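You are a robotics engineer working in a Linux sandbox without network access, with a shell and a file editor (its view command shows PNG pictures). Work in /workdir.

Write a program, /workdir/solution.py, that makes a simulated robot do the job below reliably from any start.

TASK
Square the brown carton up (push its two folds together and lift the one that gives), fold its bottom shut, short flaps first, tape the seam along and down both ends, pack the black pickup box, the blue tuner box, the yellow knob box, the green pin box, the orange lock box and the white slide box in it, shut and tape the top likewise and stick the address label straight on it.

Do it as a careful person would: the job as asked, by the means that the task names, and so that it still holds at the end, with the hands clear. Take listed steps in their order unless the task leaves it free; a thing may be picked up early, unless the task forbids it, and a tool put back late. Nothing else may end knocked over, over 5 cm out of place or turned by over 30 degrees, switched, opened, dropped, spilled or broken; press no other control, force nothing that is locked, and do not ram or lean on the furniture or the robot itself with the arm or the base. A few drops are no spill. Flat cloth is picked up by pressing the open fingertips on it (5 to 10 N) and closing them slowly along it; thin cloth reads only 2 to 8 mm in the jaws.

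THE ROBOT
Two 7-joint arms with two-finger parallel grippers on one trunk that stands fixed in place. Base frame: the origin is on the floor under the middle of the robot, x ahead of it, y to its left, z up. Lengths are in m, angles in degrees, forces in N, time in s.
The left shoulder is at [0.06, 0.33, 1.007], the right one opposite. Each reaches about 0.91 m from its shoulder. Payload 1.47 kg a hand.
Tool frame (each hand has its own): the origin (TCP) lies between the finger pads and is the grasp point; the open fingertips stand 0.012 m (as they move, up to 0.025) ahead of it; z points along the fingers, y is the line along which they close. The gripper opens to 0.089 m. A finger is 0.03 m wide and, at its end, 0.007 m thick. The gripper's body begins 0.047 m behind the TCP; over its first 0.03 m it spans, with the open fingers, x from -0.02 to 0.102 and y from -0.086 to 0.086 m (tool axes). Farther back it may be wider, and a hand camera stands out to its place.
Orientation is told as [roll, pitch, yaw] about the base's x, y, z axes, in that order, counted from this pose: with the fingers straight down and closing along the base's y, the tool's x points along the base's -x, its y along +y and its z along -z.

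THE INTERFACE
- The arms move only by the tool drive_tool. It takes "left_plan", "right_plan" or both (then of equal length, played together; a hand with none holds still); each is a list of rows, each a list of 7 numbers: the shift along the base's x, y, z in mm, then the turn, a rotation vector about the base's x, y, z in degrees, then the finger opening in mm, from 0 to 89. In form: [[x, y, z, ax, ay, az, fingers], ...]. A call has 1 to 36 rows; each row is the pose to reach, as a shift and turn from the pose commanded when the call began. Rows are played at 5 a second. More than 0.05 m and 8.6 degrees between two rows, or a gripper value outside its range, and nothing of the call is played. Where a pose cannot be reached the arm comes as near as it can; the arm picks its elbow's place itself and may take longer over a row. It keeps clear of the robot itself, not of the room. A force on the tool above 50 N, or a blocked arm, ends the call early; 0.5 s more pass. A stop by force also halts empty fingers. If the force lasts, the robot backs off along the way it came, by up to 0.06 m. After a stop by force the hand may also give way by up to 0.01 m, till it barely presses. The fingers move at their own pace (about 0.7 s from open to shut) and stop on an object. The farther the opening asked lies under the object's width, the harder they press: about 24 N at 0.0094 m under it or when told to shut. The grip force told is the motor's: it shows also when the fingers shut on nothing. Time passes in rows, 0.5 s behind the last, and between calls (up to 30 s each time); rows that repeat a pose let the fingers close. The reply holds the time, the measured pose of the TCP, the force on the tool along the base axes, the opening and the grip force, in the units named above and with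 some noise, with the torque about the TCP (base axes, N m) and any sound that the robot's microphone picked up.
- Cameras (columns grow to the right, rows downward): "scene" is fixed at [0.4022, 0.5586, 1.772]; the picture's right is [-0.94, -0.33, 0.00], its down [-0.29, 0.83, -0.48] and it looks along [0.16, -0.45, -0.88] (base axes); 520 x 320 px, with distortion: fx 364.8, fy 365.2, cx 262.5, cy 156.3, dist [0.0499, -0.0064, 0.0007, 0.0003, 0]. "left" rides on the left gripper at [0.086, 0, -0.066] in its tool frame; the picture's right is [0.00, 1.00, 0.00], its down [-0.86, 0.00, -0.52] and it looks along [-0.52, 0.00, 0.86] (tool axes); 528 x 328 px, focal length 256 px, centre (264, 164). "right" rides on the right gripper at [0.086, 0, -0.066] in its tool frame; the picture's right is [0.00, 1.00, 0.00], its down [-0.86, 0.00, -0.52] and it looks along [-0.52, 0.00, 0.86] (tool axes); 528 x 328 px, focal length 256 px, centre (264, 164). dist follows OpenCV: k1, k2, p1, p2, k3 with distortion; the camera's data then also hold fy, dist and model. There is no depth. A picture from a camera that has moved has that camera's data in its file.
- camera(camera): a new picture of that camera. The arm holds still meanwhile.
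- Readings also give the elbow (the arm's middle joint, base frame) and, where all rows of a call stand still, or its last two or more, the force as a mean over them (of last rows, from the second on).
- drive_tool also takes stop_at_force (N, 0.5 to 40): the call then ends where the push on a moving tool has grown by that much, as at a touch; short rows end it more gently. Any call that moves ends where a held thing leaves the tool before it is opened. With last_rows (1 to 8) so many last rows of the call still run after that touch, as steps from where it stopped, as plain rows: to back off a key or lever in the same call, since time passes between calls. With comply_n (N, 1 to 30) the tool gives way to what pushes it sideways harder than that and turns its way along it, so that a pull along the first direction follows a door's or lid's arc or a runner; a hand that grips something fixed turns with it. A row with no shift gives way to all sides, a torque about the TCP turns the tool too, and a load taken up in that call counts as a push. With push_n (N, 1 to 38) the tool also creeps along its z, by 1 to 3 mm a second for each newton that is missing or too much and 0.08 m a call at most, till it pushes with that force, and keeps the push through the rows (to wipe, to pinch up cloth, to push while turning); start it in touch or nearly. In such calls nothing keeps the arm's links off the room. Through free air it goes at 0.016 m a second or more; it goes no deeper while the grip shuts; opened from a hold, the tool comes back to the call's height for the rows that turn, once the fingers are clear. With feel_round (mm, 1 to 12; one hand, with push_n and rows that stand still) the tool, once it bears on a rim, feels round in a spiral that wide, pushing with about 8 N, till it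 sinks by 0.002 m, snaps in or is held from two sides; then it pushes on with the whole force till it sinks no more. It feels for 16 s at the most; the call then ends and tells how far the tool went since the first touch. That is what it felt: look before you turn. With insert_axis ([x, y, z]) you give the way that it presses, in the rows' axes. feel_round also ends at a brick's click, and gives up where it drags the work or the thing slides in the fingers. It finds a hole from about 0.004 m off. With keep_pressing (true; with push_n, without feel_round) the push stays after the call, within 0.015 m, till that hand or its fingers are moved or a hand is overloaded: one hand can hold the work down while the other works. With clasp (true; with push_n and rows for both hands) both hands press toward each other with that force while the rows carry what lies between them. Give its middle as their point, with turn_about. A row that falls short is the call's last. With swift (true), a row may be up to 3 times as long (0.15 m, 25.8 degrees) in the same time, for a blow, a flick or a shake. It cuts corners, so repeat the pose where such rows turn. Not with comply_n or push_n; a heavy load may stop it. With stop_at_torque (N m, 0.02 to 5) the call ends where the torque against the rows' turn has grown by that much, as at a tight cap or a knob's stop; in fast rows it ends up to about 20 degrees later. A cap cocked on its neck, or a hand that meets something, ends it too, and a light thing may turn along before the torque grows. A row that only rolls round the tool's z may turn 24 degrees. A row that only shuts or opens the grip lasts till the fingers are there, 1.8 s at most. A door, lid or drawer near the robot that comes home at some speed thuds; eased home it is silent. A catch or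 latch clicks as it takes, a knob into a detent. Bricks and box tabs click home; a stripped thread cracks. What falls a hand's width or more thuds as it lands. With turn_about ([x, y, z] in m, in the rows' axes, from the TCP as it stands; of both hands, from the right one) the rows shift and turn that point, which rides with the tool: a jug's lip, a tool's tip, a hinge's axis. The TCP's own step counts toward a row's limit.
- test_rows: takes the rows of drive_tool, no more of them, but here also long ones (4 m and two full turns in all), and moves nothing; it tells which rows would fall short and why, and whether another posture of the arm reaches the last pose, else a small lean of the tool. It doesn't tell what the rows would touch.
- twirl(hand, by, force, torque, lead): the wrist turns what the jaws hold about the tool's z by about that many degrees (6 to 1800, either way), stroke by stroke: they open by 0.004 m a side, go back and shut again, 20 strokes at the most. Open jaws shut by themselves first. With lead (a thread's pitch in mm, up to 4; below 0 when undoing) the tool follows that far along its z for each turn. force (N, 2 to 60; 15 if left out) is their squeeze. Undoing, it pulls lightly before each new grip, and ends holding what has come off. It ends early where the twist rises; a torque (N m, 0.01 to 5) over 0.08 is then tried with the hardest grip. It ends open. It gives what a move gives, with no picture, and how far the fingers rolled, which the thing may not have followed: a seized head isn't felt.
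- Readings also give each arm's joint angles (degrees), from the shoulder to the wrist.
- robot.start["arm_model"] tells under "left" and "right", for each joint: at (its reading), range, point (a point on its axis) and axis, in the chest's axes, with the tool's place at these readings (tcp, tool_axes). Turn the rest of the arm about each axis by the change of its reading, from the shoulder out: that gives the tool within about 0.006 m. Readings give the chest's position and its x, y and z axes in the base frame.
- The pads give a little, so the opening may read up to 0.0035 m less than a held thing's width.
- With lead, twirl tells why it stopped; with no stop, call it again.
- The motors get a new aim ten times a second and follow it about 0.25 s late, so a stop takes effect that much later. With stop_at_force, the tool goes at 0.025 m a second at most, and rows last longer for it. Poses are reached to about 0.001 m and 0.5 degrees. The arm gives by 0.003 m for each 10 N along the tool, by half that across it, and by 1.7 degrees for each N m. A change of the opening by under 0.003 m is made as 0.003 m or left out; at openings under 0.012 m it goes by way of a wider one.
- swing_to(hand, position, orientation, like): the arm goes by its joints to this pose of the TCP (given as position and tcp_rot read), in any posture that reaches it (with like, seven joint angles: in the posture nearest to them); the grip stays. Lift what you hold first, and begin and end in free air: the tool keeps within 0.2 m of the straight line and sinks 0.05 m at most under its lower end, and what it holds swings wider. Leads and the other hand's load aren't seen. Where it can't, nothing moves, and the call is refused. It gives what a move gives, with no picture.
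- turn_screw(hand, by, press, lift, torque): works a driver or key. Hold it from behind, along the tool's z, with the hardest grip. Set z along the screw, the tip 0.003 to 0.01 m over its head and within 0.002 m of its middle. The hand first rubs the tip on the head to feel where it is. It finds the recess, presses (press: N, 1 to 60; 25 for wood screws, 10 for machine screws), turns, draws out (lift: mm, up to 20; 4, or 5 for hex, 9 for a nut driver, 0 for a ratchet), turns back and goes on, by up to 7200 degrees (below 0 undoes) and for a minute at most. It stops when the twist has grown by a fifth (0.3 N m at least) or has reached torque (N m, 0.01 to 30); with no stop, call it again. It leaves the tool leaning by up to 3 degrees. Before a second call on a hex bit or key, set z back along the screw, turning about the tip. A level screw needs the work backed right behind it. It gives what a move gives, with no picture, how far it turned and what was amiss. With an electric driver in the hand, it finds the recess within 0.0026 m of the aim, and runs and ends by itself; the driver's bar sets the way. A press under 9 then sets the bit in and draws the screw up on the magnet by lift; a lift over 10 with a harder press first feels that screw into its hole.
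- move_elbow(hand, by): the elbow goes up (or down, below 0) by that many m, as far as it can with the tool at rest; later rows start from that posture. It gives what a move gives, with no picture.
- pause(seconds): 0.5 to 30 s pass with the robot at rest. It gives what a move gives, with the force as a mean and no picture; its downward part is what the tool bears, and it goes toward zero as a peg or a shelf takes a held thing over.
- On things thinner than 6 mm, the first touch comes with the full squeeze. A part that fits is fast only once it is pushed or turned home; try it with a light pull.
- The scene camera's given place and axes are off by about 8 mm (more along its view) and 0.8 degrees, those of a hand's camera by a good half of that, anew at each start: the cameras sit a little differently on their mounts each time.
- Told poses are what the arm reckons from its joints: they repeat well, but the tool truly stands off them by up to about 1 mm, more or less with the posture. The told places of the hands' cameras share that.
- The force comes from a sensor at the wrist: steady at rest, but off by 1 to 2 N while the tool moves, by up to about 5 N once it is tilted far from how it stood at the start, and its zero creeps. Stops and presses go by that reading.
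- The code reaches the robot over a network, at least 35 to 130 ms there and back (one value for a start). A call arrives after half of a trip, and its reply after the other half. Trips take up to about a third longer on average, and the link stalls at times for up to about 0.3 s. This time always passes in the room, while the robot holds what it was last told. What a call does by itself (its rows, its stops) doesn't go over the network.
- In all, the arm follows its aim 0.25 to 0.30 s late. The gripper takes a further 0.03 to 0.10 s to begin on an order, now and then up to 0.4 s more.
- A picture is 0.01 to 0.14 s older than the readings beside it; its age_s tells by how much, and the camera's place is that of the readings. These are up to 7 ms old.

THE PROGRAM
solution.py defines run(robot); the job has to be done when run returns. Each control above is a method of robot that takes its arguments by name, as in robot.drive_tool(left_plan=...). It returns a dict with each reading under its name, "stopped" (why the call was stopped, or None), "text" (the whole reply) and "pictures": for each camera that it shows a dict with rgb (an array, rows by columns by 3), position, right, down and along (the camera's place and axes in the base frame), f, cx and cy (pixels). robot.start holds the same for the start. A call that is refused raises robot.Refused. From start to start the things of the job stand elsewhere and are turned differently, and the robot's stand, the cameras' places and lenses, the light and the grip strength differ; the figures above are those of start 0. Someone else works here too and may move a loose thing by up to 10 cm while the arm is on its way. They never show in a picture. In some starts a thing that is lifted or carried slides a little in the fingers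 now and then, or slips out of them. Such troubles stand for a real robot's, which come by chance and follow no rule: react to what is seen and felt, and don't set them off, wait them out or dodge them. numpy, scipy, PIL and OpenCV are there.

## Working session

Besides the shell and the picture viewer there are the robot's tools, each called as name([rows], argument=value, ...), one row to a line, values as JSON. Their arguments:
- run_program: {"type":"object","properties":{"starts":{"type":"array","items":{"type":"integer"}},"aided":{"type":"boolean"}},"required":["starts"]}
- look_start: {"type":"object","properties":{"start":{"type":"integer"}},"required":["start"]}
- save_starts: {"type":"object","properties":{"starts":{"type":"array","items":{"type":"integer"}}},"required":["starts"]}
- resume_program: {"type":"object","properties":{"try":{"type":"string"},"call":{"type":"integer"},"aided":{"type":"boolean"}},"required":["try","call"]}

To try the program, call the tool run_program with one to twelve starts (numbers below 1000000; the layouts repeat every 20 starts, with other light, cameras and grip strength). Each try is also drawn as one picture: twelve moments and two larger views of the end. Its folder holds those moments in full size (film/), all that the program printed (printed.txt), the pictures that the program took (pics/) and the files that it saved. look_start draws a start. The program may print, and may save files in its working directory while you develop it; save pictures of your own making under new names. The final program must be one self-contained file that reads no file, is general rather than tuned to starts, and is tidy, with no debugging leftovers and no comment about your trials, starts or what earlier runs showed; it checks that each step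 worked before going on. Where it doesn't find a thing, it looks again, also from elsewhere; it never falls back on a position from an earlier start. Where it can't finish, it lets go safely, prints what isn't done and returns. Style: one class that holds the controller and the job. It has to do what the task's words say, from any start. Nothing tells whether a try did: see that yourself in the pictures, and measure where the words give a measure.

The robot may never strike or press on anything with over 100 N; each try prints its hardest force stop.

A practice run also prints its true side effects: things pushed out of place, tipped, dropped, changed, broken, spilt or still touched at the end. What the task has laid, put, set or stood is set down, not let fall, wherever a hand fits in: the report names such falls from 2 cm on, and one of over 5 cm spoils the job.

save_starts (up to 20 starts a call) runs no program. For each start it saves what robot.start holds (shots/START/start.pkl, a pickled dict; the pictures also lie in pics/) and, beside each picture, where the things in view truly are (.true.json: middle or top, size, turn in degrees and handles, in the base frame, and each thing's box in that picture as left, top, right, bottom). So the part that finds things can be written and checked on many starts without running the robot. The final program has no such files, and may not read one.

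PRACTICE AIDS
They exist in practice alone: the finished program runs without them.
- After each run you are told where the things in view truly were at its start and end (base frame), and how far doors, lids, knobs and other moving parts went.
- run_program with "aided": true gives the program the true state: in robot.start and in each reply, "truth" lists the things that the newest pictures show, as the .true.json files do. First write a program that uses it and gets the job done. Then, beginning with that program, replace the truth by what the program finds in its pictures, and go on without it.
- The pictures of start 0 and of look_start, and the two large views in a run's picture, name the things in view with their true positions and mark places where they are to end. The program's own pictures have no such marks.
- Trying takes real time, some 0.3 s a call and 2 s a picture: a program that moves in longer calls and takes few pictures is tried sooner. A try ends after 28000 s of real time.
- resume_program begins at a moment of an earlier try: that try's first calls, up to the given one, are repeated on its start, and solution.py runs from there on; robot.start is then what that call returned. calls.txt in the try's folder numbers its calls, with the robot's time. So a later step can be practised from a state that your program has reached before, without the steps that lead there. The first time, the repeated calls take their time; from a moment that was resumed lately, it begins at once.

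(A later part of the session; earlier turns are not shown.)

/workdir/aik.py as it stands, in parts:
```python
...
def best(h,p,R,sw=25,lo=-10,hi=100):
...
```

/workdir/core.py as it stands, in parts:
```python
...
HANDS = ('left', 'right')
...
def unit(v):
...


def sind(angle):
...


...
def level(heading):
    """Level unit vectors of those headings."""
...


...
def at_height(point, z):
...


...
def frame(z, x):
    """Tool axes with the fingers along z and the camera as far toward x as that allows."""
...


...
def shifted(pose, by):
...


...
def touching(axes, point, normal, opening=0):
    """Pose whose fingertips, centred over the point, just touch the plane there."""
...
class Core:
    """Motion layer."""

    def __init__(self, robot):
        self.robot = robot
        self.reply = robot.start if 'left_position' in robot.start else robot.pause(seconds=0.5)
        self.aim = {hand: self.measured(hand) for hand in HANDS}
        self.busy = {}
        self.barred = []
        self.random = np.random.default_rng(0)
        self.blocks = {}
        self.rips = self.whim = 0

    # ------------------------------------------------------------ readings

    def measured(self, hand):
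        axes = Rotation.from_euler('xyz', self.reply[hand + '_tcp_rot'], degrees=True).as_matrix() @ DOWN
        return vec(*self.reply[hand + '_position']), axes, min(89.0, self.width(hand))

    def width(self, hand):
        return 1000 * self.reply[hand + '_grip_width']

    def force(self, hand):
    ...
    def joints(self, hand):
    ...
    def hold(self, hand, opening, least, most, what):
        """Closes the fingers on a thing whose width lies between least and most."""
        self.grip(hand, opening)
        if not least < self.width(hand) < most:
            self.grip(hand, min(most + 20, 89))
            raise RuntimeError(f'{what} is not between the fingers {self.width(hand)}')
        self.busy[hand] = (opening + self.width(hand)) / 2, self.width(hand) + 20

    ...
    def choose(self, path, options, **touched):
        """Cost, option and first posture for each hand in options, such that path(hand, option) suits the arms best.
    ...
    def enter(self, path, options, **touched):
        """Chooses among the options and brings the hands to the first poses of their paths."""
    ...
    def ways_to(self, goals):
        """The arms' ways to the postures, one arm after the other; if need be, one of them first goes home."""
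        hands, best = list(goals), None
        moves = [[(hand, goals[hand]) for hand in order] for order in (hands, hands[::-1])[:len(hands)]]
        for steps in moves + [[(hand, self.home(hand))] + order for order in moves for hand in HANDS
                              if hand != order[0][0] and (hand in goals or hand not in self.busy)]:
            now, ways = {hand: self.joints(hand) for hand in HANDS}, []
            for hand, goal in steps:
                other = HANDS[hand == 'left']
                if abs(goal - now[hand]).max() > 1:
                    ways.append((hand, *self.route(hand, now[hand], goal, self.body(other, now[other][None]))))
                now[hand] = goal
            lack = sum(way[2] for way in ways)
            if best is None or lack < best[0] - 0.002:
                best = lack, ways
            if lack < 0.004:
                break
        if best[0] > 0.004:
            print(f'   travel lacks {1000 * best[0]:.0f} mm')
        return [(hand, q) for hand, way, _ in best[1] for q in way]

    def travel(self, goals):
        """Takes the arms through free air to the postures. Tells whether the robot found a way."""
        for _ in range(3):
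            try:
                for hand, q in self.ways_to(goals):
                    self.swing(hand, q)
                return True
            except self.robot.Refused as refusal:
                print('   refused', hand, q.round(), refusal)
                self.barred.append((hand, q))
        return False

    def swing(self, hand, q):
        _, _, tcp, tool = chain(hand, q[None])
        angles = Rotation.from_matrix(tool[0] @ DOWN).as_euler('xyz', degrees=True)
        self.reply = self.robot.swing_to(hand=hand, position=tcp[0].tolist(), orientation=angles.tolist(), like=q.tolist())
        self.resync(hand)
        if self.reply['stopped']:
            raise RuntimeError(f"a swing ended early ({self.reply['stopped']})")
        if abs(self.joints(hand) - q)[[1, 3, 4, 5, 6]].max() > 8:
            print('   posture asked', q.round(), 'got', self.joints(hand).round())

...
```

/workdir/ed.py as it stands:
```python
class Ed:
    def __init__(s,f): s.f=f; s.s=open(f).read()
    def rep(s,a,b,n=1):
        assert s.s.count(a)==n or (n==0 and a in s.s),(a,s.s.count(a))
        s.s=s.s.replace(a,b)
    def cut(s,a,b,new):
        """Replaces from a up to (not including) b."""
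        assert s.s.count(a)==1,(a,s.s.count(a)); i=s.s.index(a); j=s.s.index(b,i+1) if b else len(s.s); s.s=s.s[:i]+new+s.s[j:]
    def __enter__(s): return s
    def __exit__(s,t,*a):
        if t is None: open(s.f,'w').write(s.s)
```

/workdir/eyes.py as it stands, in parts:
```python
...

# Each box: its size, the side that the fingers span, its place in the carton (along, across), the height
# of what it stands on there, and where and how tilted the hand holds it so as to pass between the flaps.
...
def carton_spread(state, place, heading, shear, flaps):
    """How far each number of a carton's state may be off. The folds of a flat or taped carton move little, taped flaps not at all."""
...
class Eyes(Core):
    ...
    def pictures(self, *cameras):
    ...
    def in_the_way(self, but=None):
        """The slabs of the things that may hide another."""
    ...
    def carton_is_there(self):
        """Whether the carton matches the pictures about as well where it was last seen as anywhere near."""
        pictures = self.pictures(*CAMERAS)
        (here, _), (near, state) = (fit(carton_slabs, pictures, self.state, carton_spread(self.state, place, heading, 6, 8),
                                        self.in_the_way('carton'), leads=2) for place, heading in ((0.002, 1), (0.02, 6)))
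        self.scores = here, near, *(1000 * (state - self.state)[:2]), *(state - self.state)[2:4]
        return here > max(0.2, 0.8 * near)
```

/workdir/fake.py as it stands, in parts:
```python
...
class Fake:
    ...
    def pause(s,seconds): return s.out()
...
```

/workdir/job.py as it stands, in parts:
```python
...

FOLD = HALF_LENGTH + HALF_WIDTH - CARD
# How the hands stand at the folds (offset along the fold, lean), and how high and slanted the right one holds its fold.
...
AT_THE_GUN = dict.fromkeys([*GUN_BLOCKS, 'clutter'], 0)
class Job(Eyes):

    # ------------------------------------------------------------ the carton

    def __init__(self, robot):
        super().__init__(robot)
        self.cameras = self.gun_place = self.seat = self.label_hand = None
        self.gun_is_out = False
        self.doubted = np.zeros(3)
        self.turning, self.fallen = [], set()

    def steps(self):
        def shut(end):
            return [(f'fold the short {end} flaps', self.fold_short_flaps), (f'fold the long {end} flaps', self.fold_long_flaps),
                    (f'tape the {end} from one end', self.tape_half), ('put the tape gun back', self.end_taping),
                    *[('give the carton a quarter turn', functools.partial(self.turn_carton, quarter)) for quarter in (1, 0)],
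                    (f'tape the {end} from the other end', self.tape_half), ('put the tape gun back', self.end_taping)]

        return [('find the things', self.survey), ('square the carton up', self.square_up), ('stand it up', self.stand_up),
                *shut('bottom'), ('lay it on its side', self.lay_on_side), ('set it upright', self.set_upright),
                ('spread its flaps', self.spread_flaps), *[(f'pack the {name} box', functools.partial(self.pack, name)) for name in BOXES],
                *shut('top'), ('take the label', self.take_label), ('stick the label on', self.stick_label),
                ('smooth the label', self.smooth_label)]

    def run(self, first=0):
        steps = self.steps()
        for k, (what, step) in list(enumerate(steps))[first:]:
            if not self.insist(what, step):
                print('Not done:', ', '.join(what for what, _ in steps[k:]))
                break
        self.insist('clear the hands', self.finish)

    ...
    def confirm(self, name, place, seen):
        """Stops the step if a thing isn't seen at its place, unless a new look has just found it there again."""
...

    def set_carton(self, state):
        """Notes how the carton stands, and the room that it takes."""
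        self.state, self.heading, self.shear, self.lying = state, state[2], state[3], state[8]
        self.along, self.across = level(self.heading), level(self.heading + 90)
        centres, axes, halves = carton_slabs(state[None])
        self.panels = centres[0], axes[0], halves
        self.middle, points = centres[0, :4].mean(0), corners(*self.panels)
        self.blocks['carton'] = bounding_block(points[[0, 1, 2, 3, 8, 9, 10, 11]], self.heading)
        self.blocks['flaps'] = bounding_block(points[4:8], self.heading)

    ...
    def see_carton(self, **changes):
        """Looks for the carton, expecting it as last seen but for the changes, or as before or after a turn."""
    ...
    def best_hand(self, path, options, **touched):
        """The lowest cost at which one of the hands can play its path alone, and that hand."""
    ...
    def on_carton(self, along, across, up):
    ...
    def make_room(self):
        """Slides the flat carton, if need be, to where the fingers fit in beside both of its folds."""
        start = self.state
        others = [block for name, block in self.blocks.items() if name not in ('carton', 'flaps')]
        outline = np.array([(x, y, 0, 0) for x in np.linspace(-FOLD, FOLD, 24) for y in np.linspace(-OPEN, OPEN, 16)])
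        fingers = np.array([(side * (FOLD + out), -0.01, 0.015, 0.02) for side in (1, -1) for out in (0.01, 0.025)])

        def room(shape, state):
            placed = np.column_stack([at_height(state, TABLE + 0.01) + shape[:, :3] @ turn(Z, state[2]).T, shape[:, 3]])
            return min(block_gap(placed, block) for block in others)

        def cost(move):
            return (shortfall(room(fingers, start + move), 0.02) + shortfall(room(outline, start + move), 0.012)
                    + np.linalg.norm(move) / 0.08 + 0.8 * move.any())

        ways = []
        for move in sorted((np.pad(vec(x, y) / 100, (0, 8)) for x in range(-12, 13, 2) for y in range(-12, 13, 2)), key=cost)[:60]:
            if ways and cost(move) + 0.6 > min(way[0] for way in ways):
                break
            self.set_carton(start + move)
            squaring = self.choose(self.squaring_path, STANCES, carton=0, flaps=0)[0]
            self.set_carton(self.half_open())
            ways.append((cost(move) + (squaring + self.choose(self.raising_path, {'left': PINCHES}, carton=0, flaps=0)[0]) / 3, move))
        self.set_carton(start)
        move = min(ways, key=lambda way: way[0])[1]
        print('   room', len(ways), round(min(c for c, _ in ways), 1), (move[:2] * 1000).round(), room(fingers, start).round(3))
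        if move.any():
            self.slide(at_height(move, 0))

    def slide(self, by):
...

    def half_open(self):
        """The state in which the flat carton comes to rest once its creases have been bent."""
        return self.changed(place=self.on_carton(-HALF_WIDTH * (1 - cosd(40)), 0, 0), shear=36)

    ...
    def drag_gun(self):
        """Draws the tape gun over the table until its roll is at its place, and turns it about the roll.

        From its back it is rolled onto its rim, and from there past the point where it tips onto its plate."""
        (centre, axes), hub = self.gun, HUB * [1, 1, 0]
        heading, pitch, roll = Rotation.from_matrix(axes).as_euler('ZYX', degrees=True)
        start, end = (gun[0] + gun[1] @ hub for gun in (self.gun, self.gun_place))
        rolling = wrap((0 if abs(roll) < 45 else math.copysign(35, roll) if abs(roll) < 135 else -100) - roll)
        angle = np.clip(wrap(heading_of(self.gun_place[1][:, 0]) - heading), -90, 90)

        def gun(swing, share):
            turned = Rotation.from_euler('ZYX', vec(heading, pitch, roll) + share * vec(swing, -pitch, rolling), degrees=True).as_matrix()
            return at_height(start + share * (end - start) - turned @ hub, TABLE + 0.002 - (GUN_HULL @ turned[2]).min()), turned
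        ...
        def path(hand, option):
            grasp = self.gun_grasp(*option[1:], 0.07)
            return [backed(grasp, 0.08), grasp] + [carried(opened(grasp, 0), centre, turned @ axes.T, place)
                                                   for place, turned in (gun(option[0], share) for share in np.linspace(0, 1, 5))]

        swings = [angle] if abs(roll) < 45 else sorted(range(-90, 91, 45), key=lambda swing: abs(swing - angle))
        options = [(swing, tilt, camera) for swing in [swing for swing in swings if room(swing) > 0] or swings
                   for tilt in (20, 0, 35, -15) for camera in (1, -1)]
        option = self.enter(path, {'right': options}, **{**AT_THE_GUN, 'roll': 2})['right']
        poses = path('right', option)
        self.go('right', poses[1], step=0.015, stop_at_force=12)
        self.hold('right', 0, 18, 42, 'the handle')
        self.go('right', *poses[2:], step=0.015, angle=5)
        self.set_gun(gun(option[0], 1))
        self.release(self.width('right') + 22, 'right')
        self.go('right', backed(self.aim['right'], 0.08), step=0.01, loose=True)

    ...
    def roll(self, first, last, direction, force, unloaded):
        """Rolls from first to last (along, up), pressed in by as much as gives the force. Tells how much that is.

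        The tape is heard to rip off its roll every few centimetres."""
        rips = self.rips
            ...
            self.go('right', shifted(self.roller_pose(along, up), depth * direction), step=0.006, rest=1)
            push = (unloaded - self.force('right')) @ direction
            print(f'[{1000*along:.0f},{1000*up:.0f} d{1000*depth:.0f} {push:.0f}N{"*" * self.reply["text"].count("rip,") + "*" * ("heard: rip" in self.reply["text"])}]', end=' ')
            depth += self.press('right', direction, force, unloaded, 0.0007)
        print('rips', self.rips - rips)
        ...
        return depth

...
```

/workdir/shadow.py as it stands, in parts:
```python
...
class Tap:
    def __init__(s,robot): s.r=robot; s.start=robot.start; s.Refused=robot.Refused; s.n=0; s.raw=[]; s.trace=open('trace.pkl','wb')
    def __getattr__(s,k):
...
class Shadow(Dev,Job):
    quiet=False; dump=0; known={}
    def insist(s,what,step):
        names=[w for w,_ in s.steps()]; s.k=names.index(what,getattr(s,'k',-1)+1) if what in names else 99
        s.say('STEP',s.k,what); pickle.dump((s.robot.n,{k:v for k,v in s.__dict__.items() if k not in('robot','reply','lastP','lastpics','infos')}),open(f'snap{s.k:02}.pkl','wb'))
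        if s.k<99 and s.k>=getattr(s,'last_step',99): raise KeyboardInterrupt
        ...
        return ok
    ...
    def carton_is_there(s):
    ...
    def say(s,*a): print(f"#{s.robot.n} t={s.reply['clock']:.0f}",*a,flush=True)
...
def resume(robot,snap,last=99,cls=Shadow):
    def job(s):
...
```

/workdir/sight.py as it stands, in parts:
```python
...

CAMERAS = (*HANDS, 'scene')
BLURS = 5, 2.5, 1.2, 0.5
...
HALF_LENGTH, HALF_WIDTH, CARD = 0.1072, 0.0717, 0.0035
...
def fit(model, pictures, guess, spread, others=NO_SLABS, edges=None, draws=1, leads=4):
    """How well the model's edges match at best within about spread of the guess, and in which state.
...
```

```bash
cd /workdir && cat > /tmp/e.py <<'EOF'
from ed import Ed
with Ed('job.py') as e:
    e.cut("""            self.slide(at_height(move, 0))
""","    def half_open(self):",'''            self.slide(self.on_carton(0.02, 0, 0.006), at_height(move, 0), 70, carton=0, flaps=0)
            self.see_carton(place=start + move)

    def slide(self, point, by, opening, **touched):
        """Draws a thing over the table under the open fingertips, which press on it at that point."""
        def path(hand, camera):
            press = touching(frame(-Z, level(self.heading + camera)), point, Z, opening)
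            end = shifted(press, by + 0.004 * unit(by))
            return [shifted(press, 0.05 * Z), press, end, shifted(end, 0.05 * Z)]

        cameras = [90, -90, 0, 180]
        _, hand = self.best_hand(path, dict.fromkeys(HANDS, cameras), **touched)
        _, press, end, clear = path(hand, self.enter(path, {hand: cameras}, **touched)[hand])
        self.confirm('the carton', self.middle, self.carton_is_there())
        unloaded = self.force(hand)
        self.go(hand, shifted(press, 0.002 * Z), step=0.01)
        depth = self.press(hand, -Z, 9, unloaded, 0.0004)
        self.go(hand, shifted(end, (0.002 - depth) * Z), step=0.004, rest=2)
        self.go(hand, clear, step=0.015)

''')
    e.rep("""        option = self.enter(path, {'right': options}, **{**AT_THE_GUN, 'roll': 2})['right']
""","""        touched = {**AT_THE_GUN, 'roll': 2}
        if self.choose(path, {'right': options}, **touched)[0] > 30:
            self.slide(start + (0.03 + 0.025 * abs(sind(roll))) * Z, 0.08 * unit(at_height(end - start, 0)), 24, **AT_THE_GUN)
            return
        option = self.enter(path, {'right': options}, **touched)['right']
""")
    e.rep("""        From its back it is rolled onto its rim, and from there past the point where it tips onto its plate.\"\"\"""",
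    """        From its back it is rolled onto its rim, and from there past the point where it tips onto its plate.
        Where the hand does not fit at its handle, it is slid a little way by its roll.\"\"\"""")
EOF
PYTHONPATH=. python /tmp/e.py
cat > solution.py <<'EOF'
import sys; sys.path.insert(0,'/workdir')
import shadow
class R(shadow.Shadow):
    def run(s,k): s.gun_place=s.gun; s.gun_is_out=True; shadow.Shadow.run(s,k)
    def end_views(s,t): pass
def run(robot): shadow.resume(robot,'/workdir/runs/097_start54/snap05.pkl',7,R)
EOF
grep -a -n '^#39[0-9]\|^#40[0-9]' runs/097_start54/log.txt | cut -c1-120
```

```text
93:#399 t=644  d26 carton [0.52 1.  ] [ 420 -140  -67   86   87   89   51   54    0    0] err [ 1  1  1 -2 -1  0 -2  1] 
95:#404 t=650 BAD d27 gun [0.13] NONE 
```

resume_program(try="097_start54", call=399, aided=true)

```text
start 54: the program ran to its end; ended at 936 s after 205 calls; force stops 0; side effects: none; picture: runs/098_start54/film.png
truly, at the start (base frame, m): brown carton middle [0.464, -0.237, 0.852], turned -79.0 degrees; black pickup box middle [0.36, -0.028, 0.866], turned -79.0 degrees; brown carton inside top [0.425, -0.245, 0.923], turned -79.0 degrees; blue tuner box middle [0.362, 0.112, 0.865], turned -70.0 degrees; yellow knob box middle [0.375, 0.217, 0.863], turned 93.0 degrees; green pin box middle [0.451, 0.009, 0.861], turned 152.0 degrees; orange lock box middle [0.543, 0.042, 0.863], turned -96.0 degrees; white slide box middle [0.478, 0.148, 0.865], turned 162.0 degrees; address label middle [0.62, -0.111, 0.932], turned -90.0 degrees; brown carton left bottom flap middle [0.381, -0.217, 0.858], turned to 0.0 degrees (shut 90.0, open 0.0); brown carton left wall middle [0.457, -0.203, 0.858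], turned to 2.0 degrees (shut 90.0, open 0.0); brown carton front bottom flap middle [0.384, -0.252, 0.852], turned to 0.0 degrees (shut 90.0, open 0.0); brown carton left top flap middle [0.533, -0.188, 0.858], turned to 0.0 degrees (shut 90.0, open 0.0); brown carton front top flap middle [0.544, -0.222, 0.852], turned to 0.0 degrees (shut 90.0, open 0.0); brown carton back bottom flap middle [0.41, -0.39, 0.861], turned to 0.0 degrees (shut 90.0, open 0.0); brown carton back wall middle [0.49, -0.375, 0.861], turned to 178.0 degrees (shut 90.0, open 0.0)
truly, at the end (base frame, m): brown carton middle [0.352, -0.165, 0.966], turned -68.0 degrees; black pickup box middle [0.352, -0.008, 0.866], turned -70.0 degrees; brown carton inside top [0.418, -0.138, 1.006], turned -68.0 degrees; blue tuner box middle [0.362, 0.112, 0.865], turned -70.0 degrees; yellow knob box middle [0.375, 0.217, 0.863], turned 93.0 degrees; green pin box middle [0.451, 0.009, 0.861], turned 152.0 degrees; orange lock box middle [0.543, 0.042, 0.863], turned -96.0 degrees; white slide box middle [0.478, 0.148, 0.865], turned 162.0 degrees; address label middle [0.62, -0.111, 0.932], turned -90.0 degrees; brown carton left bottom flap middle [0.391, -0.076, 1.008], turned to 90.0 degrees (shut 90.0, open 0.0); brown carton left wall middle [0.379, -0.042, 0.966], turned to 87.4 degrees (shut 90.0, open 0.0); brown carton right bottom flap middle [0.448, -0.206, 1.008], turned to 90.0 degrees (shut 90.0, open 0.0); brown carton front bottom flap middle [0.385, -0.152, 1.012], turned to 90.3 degrees (shut 90.0, open 0.0); brown carton right wall middle [0.46, -0.24, 0.966], turned to 87.4 degrees (shut 90.0, open 0.0); brown carton back bottom flap middle [0.454, -0.13, 1.012], turned to 90.3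 degrees (shut 90.0, open 0.0); brown carton back wall middle [0.487, -0.117, 0.966], turned to 92.6 degrees (shut 90.0, open 0.0)
truly, parts that move: brown carton left bottom flap turns from 90 (shut) to 0 (open) degrees: 0 at the start, 0 to 145 on the way, 90 at the end; brown carton left wall turns from 90 (shut) to 0 (open) degrees: 2 at the start, 2 to 135 on the way, 87.4 at the end; brown carton front bottom flap turns from 90 (shut) to 0 (open) degrees: 0 at the start, -0.2 to 90.3 on the way, 90.3 at the end; brown carton left top flap turns from 90 (shut) to 0 (open) degrees: 0 at the start, -0.3 to 1.4 on the way, 1.3 at the end; brown carton front top flap turns from 90 (shut) to 0 (open) degrees: 0 at the start, 0 to 1.4 on the way, 1 at the end; brown carton back bottom flap turns from 90 (shut) to 0 (open) degrees: 0 at the start, -3.2 to 90.3 on the way, 90.3 at the end; brown carton back wall turns from 90 (shut) to 0 (open) degrees: 178 at the start, 45 to 178 on the way, 92.6 at the end; brown carton back top flap turns from 90 (shut) to 0 (open) degrees: 0 at the start, 0 to 0.9 on the way, 0.5 at the end
paused mishaps 1 call 429 t=935 real 194 cpu 34
```

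```bash
cd /workdir && cut -c1-170 runs/098_start54/log.txt | head -50; grep -n "print(\|self.note\|self.scores" core.py sight.py eyes.py job.py | cut -c1-150
```

```text
#224 t=644 STEP 5 tape the bottom from one end
   look: [(25, 50, 180)] cost 0.3 L 0.0 R 0.3 gap 424
#229 t=648 BAD d13 gun [0.13] NONE 
   look: [(0, 80, 0)] cost 0.3 L 0.0 R 0.3 gap 436
#236 t=656 BAD d14 gun [0.26] NONE 
   survey_pictures: [0, 0] cost 0.9 L 0.5 R 0.3 gap 58
   survey_pictures: [0, 0] cost 0.9 L 0.6 R 0.3 gap 95
   survey_pictures: [0, 0] cost 1.4 L 0.5 R 0.9 gap 233
   survey_pictures: [0, 0] cost 0.9 L 0.4 R 0.5 gap 520
   survey_pictures: [0, 0] cost 0.9 L 0.2 R 0.7 gap 520
#292 t=718  d15 gun [0.44] err [ 3.3 -2.7  0. ] 1.2 at [ 0.553 -0.297] -100
   slide: [0] cost 118.4 L 0.0 R 118.4 gap 468
       r: strain 0.1@0.0/4 q=[-34, 5, 35, 109, -3, 67, 72] short 0 flaps -34@1.0
   slide: [0] cost 118.4 L 0.0 R 118.4 gap 468
       r: strain 0.1@0.0/4 q=[-34, 5, 35, 109, -3, 67, 72] short 0 flaps -34@1.0
   slide: [0] cost 118.4 L 0.0 R 118.4 gap 468
       r: strain 0.1@0.0/4 q=[-34, 5, 35, 109, -3, 67, 72] short 0 flaps -34@1.0
   slide: [0] cost 118.4 L 0.0 R 118.4 gap 468
       r: strain 0.1@0.0/4 q=[-34, 5, 35, 109, -3, 67, 72] short 0 flaps -34@1.0
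Could not tape the bottom from one end: the arms cannot reach the work
#292 t=718 RECOVER
   look: [(25, 50, 0), (25, 50, -90)] cost 1.1 L 0.5 R 0.6 gap 319
#300 t=732 BAD d16 box green [0 0] NONE 
#300 t=732  d16 carton [ 0.52 14.    0.29  0.52] [ 418 -139  -67   88   78   88   52   53    0    0] err [ -1   2   0   0 -10  -1  -1   0] 
   look: [(25, 50, -90)] cost 0.5 L 0.0 R 0.5 gap 337
#304 t=741  d17 gun [0.66] err [1.9 0.6 0. ] 0.5 at [ 0.552 -0.293] -100
   slide: [90] cost 0.6 L 0.0 R 0.6 gap 193
#312 t=750  d18 there True [ 0.53  0.55 -0.46 -0.47 -0.29 -0.47] true off [ 1 -2  0  0 10  1  1  0]
   look: [(25, 50, -90)] cost 0.6 L 0.0 R 0.6 gap 336
#325 t=770  d19 gun [0.65] err [2. 1. 0.] 0.3 at [ 0.551 -0.373] -103
   drag_gun: [(90.0, 0.0, 1.0)] cost 0.9 L 0.0 R 0.9 gap 172
   look: [(0, 50, -90)] cost 0.7 L 0.0 R 0.7 gap 389
#346 t=806  d20 gun [0.66] err [ 2.9 -0.2  0. ] 0.1 at [ 0.512 -0.575] -13
   drag_gun: [(10.219, 20.0, 1.0)] cost 0.4 L 0.0 R 0.4 gap 364
   look: [(25, 50, -90)] cost 0.7 L 0.0 R 0.7 gap 399
#362 t=834  d21 gun [0.68] err [3.3 1.1 0. ] 0.4 at [ 0.51  -0.581] -3
   look: [(25, 50, -90)] cost 0.6 L 0.0 R 0.6 gap 400
#366 t=838  d22 gun [0.68] err [2.9 1.  0. ] 0.3 at [ 0.51  -0.581] -3
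   tape_half: [(40, 1), 0] cost 2.9 L 0.5 R 2.4 gap 70
#375 t=849  d23 there True [ 0.69  0.69  0.18 -1.66 -0.3  -1.81] true off [ 2 -2  0  0 10  1  1  0]
#381 t=858  d24 regun [0.59] err [1.3 1.4 0. ] 0.7 at [ 0.508 -0.581] -2
#386 t=869  d25 seat [0.57] [ 3.5  0.6 -2.6 -0.6] w 22.0 err [-0.4  1.2 -2.4]
[123,18 d11 5N*] [123,42 d11 4N*] rips 2
[75,64 d5 8N*] [52,64 d5 7N*] [30,64 d5 8N*] [7,64 d5 7N*] [-15,64 d5 8N*] rips 5
   flaps push [ 0.1  0.1 -0.2]
#403 t=894 STEP 6 put the tape gun back
#405 t=895  d26 seat [0.58] [ 3.9 -0.9 -2.6 -0.6] w 22.0 err [-0.1 -0.5 -2.5]
   text: ['heard: snap']
#407 t=898  d27 seat [0.57] [ 3.5 -0.9 -2.2 -0.3] w 22.0 err [-0.3 -0.2 -2.5]
#409 t=905  d28 seat [0.59] [ 3.3 -0.7 -2.2 -0.3] w 22.0 err [-0.3  0.5 -1.8]
core.py:328:                    print('   stop:', why, self.busy, [self.width(hand) for hand in HANDS])
core.py:436:                        self.note = f'L {left[0]:.1f} R {right[0]:.1f} gap {1000 * gap:.0f}'
core.py:504:            print(f'   travel lacks {1000 * best[0]:.0f} mm')
core.py:515:                print('   refused', hand, q.round(), refusal)
core.py:527:            print('   posture asked', q.round(), 'got', self.joints(hand).round())
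eyes.py:175:        self.scores = share, match
eyes.py:202:        self.scores = share, match, 1000 * math.dist(state[:2], centre[:2]), state[2] - heading
eyes.py:212:        self.scores = match,
eyes.py:244:            self.scores = match,
eyes.py:256:            self.scores = match, draws, *[one[0] for one in found if len(found) > 1]
eyes.py:266:        self.scores = here, near, *(1000 * (state - self.state)[:2]), *(state - self.state)[2:4]
job.py:48:                print('Not done:', ', '.join(what for what, _ in steps[k:]))
job.py:62:                print(f'Could not {what}: {mishap}')
job.py:217:        print('   room', len(ways), round(min(c for c, _ in ways), 1), (move[:2] * 1000).round(), room(fingers, start).round(3))
job.py:282:        print(f'   square squeeze {1000*squeeze:.0f} push {push:.0f} -> {(self.force("right") - unloaded) @ self.along:.0f} shrink {1000*(f
job.py:611:        print('   flaps push', (self.force('left') - bare).round(1))
job.py:629:            print(f'[{1000*along:.0f},{1000*up:.0f} d{1000*depth:.0f} {push:.0f}N{"*" * self.reply["text"].count("rip,") + "*" * ("heard: r
job.py:631:        print('rips', self.rips - rips)
job.py:806:                print('   clearing', name, apart(self.blocks[name], place))
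job.py:829:            print(f'   {name}: direct {cost:.1f}, relay {moving_cost:.1f}', moving and moving[2])
job.py:894:            print(f'{(1000 * (grasp[0] - pinch[0])[::2]).round(1)} w{self.width(hand):.1f}', end=' ')
job.py:956:        print('   label at', ((centre - top) @ turn(Z, self.heading) * 1000).round(), wrap(heading - self.heading, 180))
```

```bash
cd /workdir && cat > /tmp/e.py <<'EOF'
from ed import Ed
import re
with Ed('core.py') as e:
    e.rep("robot.start if 'left_position' in robot.start else robot.pause(seconds=0.5)","robot.start")
    e.rep("        if best[0] > 0.004:\n","        if best[0] > 0.004:  # dbg\n")
    e.rep("        if abs(self.joints(hand) - q)[[1, 3, 4, 5, 6]].max() > 8:\n","        if abs(self.joints(hand) - q)[[1, 3, 4, 5, 6]].max() > 8:  # dbg\n")
    e.rep("except self.robot.Refused as refusal:","except self.robot.Refused:")
    e.rep("q.round(), refusal)","q.round(), __import__('sys').exc_info()[1])")
    e.rep("{what} is not between the fingers {self.width(hand)}'","{what} is not between the fingers'")
    e.rep("""        if not least < self.width(hand) < most:
            self.grip""","""        if not least < self.width(hand) < most:
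            print('   width', self.width(hand))
            self.grip""")
with Ed('eyes.py') as e:
    e.rep("""        (here, _), (near, state) = (fit(carton_slabs, pictures, self.state, carton_spread(self.state, place, heading, 6, 8),
                                        self.in_the_way('carton'), leads=2) for place, heading in ((0.002, 1), (0.02, 6)))
        self.scores = here, near, *(1000 * (state - self.state)[:2]), *(state - self.state)[2:4]
""","""        here, near = (fit(carton_slabs, pictures, self.state, carton_spread(self.state, place, heading, 6, 8),
                          self.in_the_way('carton'), leads=2)[0] for place, heading in ((0.002, 1), (0.02, 6)))
        self.scores = here, near
""")
with Ed('job.py') as e:
    e.rep("def run(self, first=0):","def run(self):")
    e.rep("in list(enumerate(steps))[first:]:","in enumerate(steps):")
    e.rep("            push = (unloaded - self.force('right')) @ direction\n","            push = (unloaded - self.force('right')) @ direction  # dbg\n")
with Ed('shadow.py') as e:
    e.rep("s.start=robot.start;","s.start=robot.start if 'left_position' in robot.start else robot.pause(seconds=.5);")
    e.rep("        s.say('STEP',s.k,what);","        if s.k<s.first: return True\n        s.say('STEP',s.k,what);")
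    e.rep("    quiet=False; dump=0; known={}\n","    quiet=False; dump=0; known={}\n    def run(s,first=0): s.first=first; s.k=-1; Job.run(s)\n")
EOF
PYTHONPATH=. python /tmp/e.py
cat > build.py <<'EOF'
"""Merges the modules into the self-contained program: python build.py [target]"""
import re,sys
HEAD='''"""Squares up a flat carton, tapes its bottom, packs six boxes, tapes its top and labels it.

The things are found by fitting models of their edges to the cameras' pictures. Each move is first
played on a model of the arms, to choose postures that reach it and keep clear of the bench's things.
Every step ends with a check, and is begun again with a new look after a mishap.
"""
import functools
import math
import re

import cv2
import numpy as np
from scipy.optimize import least_squares
from scipy.spatial.transform import Rotation

'''
tops,bodies=[],[]
for name in ('core','sight','eyes','job'):
    lines=[l for l in open(f'/workdir/{name}.py').read().split('\n')
           if not (l.endswith('# dbg') or re.match(r'\s*(self\.note|self\.scores) =',l) or re.match(r'(from|import) ',l)
                   or (l.strip().startswith('print(') and 'Not done' not in l and 'Could not' not in l))]
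    top,_,body=re.split(r'^(class .*)\n','\n'.join(lines)+'\nclass x\n'*(name=='sight'),1,re.M)
    tops.append(top.strip('\n')); bodies.append(body.strip('\n'))
text=HEAD+'\n\n\n'.join(tops)+'\n\n\nclass CartonPacker:\n'+'\n\n'.join(b for b in bodies if b)+'\n\n\ndef run(robot):\n    CartonPacker(robot).run()\n'
open((sys.argv[1:]+['/workdir/final.py'])[0],'w').write(text); print(text.count('\n'),'lines, widest',max(map(len,text.split('\n'))))
EOF
cat > /tmp/e.py <<'EOF'
from ed import Ed
with Ed('job.py') as e:
    e.cut("    def __init__(self, robot):","    def steps(self):","")
    e.rep("    # ------------------------------------------------------------ the carton\n\n    def steps","    # ------------------------------------------------------------ the job\n\n    def steps")
    e.rep("    def set_carton(self, state):","    # ------------------------------------------------------------ squaring and folding the carton\n\n    def set_carton(self, state):")
    e.rep("FOLD = HALF_LENGTH","# ---------------------------------------------------------------- how the job is done\n\nFOLD = HALF_LENGTH")
with Ed('core.py') as e:
    e.cut('    """Motion layer."""','    # ------------------------------------------------------------ readings','''    """Drives the robot, keeps track of the things on the bench, and does the job."""

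    def __init__(self, robot):
        self.robot, self.reply = robot, robot.start
        self.aim = {hand: self.measured(hand) for hand in HANDS}
        self.random = np.random.default_rng(0)
        self.busy = {}              # the hands that hold something, with the widths that it may read
        self.blocks = {}            # the room that each thing on the bench takes
        self.barred = []            # postures that the robot has refused
        self.whim = 0               # how much chance has a say in the choice of postures
        self.rips = 0               # how often the tape has been heard to rip off its roll
        self.doubted = np.zeros(3)  # the last place at which a thing was missed
        self.turning = []           # the states that the carton may be in while it is being turned
        self.fallen = set()         # the boxes that have been taken up and not seen at their place since
        self.cameras = self.gun_place = self.seat = self.label_hand = None
        self.gun_is_out = False

''')
with Ed('sight.py') as e:
    e.rep("CAMERAS = (*HANDS, 'scene')","# ---------------------------------------------------------------- pictures\n\nCAMERAS = (*HANDS, 'scene')")
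with Ed('eyes.py') as e:
    e.rep("# Each box: its size","# ---------------------------------------------------------------- the things\n\n# Each box: its size")
EOF
PYTHONPATH=. python /tmp/e.py; python build.py; python -m pyflakes final.py 2>&1 | head; python -c "import final"; grep -n 'print' final.py
```

```text
2059 lines, widest 158
python3.13: No module named pyflakes
1124:                print('Not done:', ', '.join(what for what, _ in steps[k:]))
1138:                print(f'Could not {what}: {mishap}')
1189:        footprints = [corners(centre[None], turn(Z, heading)[None], half[None])
1191:        self.bare_table = cv2.convexHull(np.float32(footprints).reshape(-1, 3)[:, :2].copy())/workdir/build.py:24: DeprecationWarning: 'maxsplit' is passed as positional argument
  top,_,body=re.split(r'^(class .*)\n','\n'.join(lines)+'\nclass x\n'*(name=='sight'),1,re.M)
```

```bash
cd /workdir && sed -i "s/,1,re.M)/,maxsplit=1,flags=re.M)/" build.py && python build.py && cp final.py solution.py && mkdir -p old/c10 && cp core.py sight.py eyes.py job.py final.py old/c10/
```

```text
2059 lines, widest 158
```

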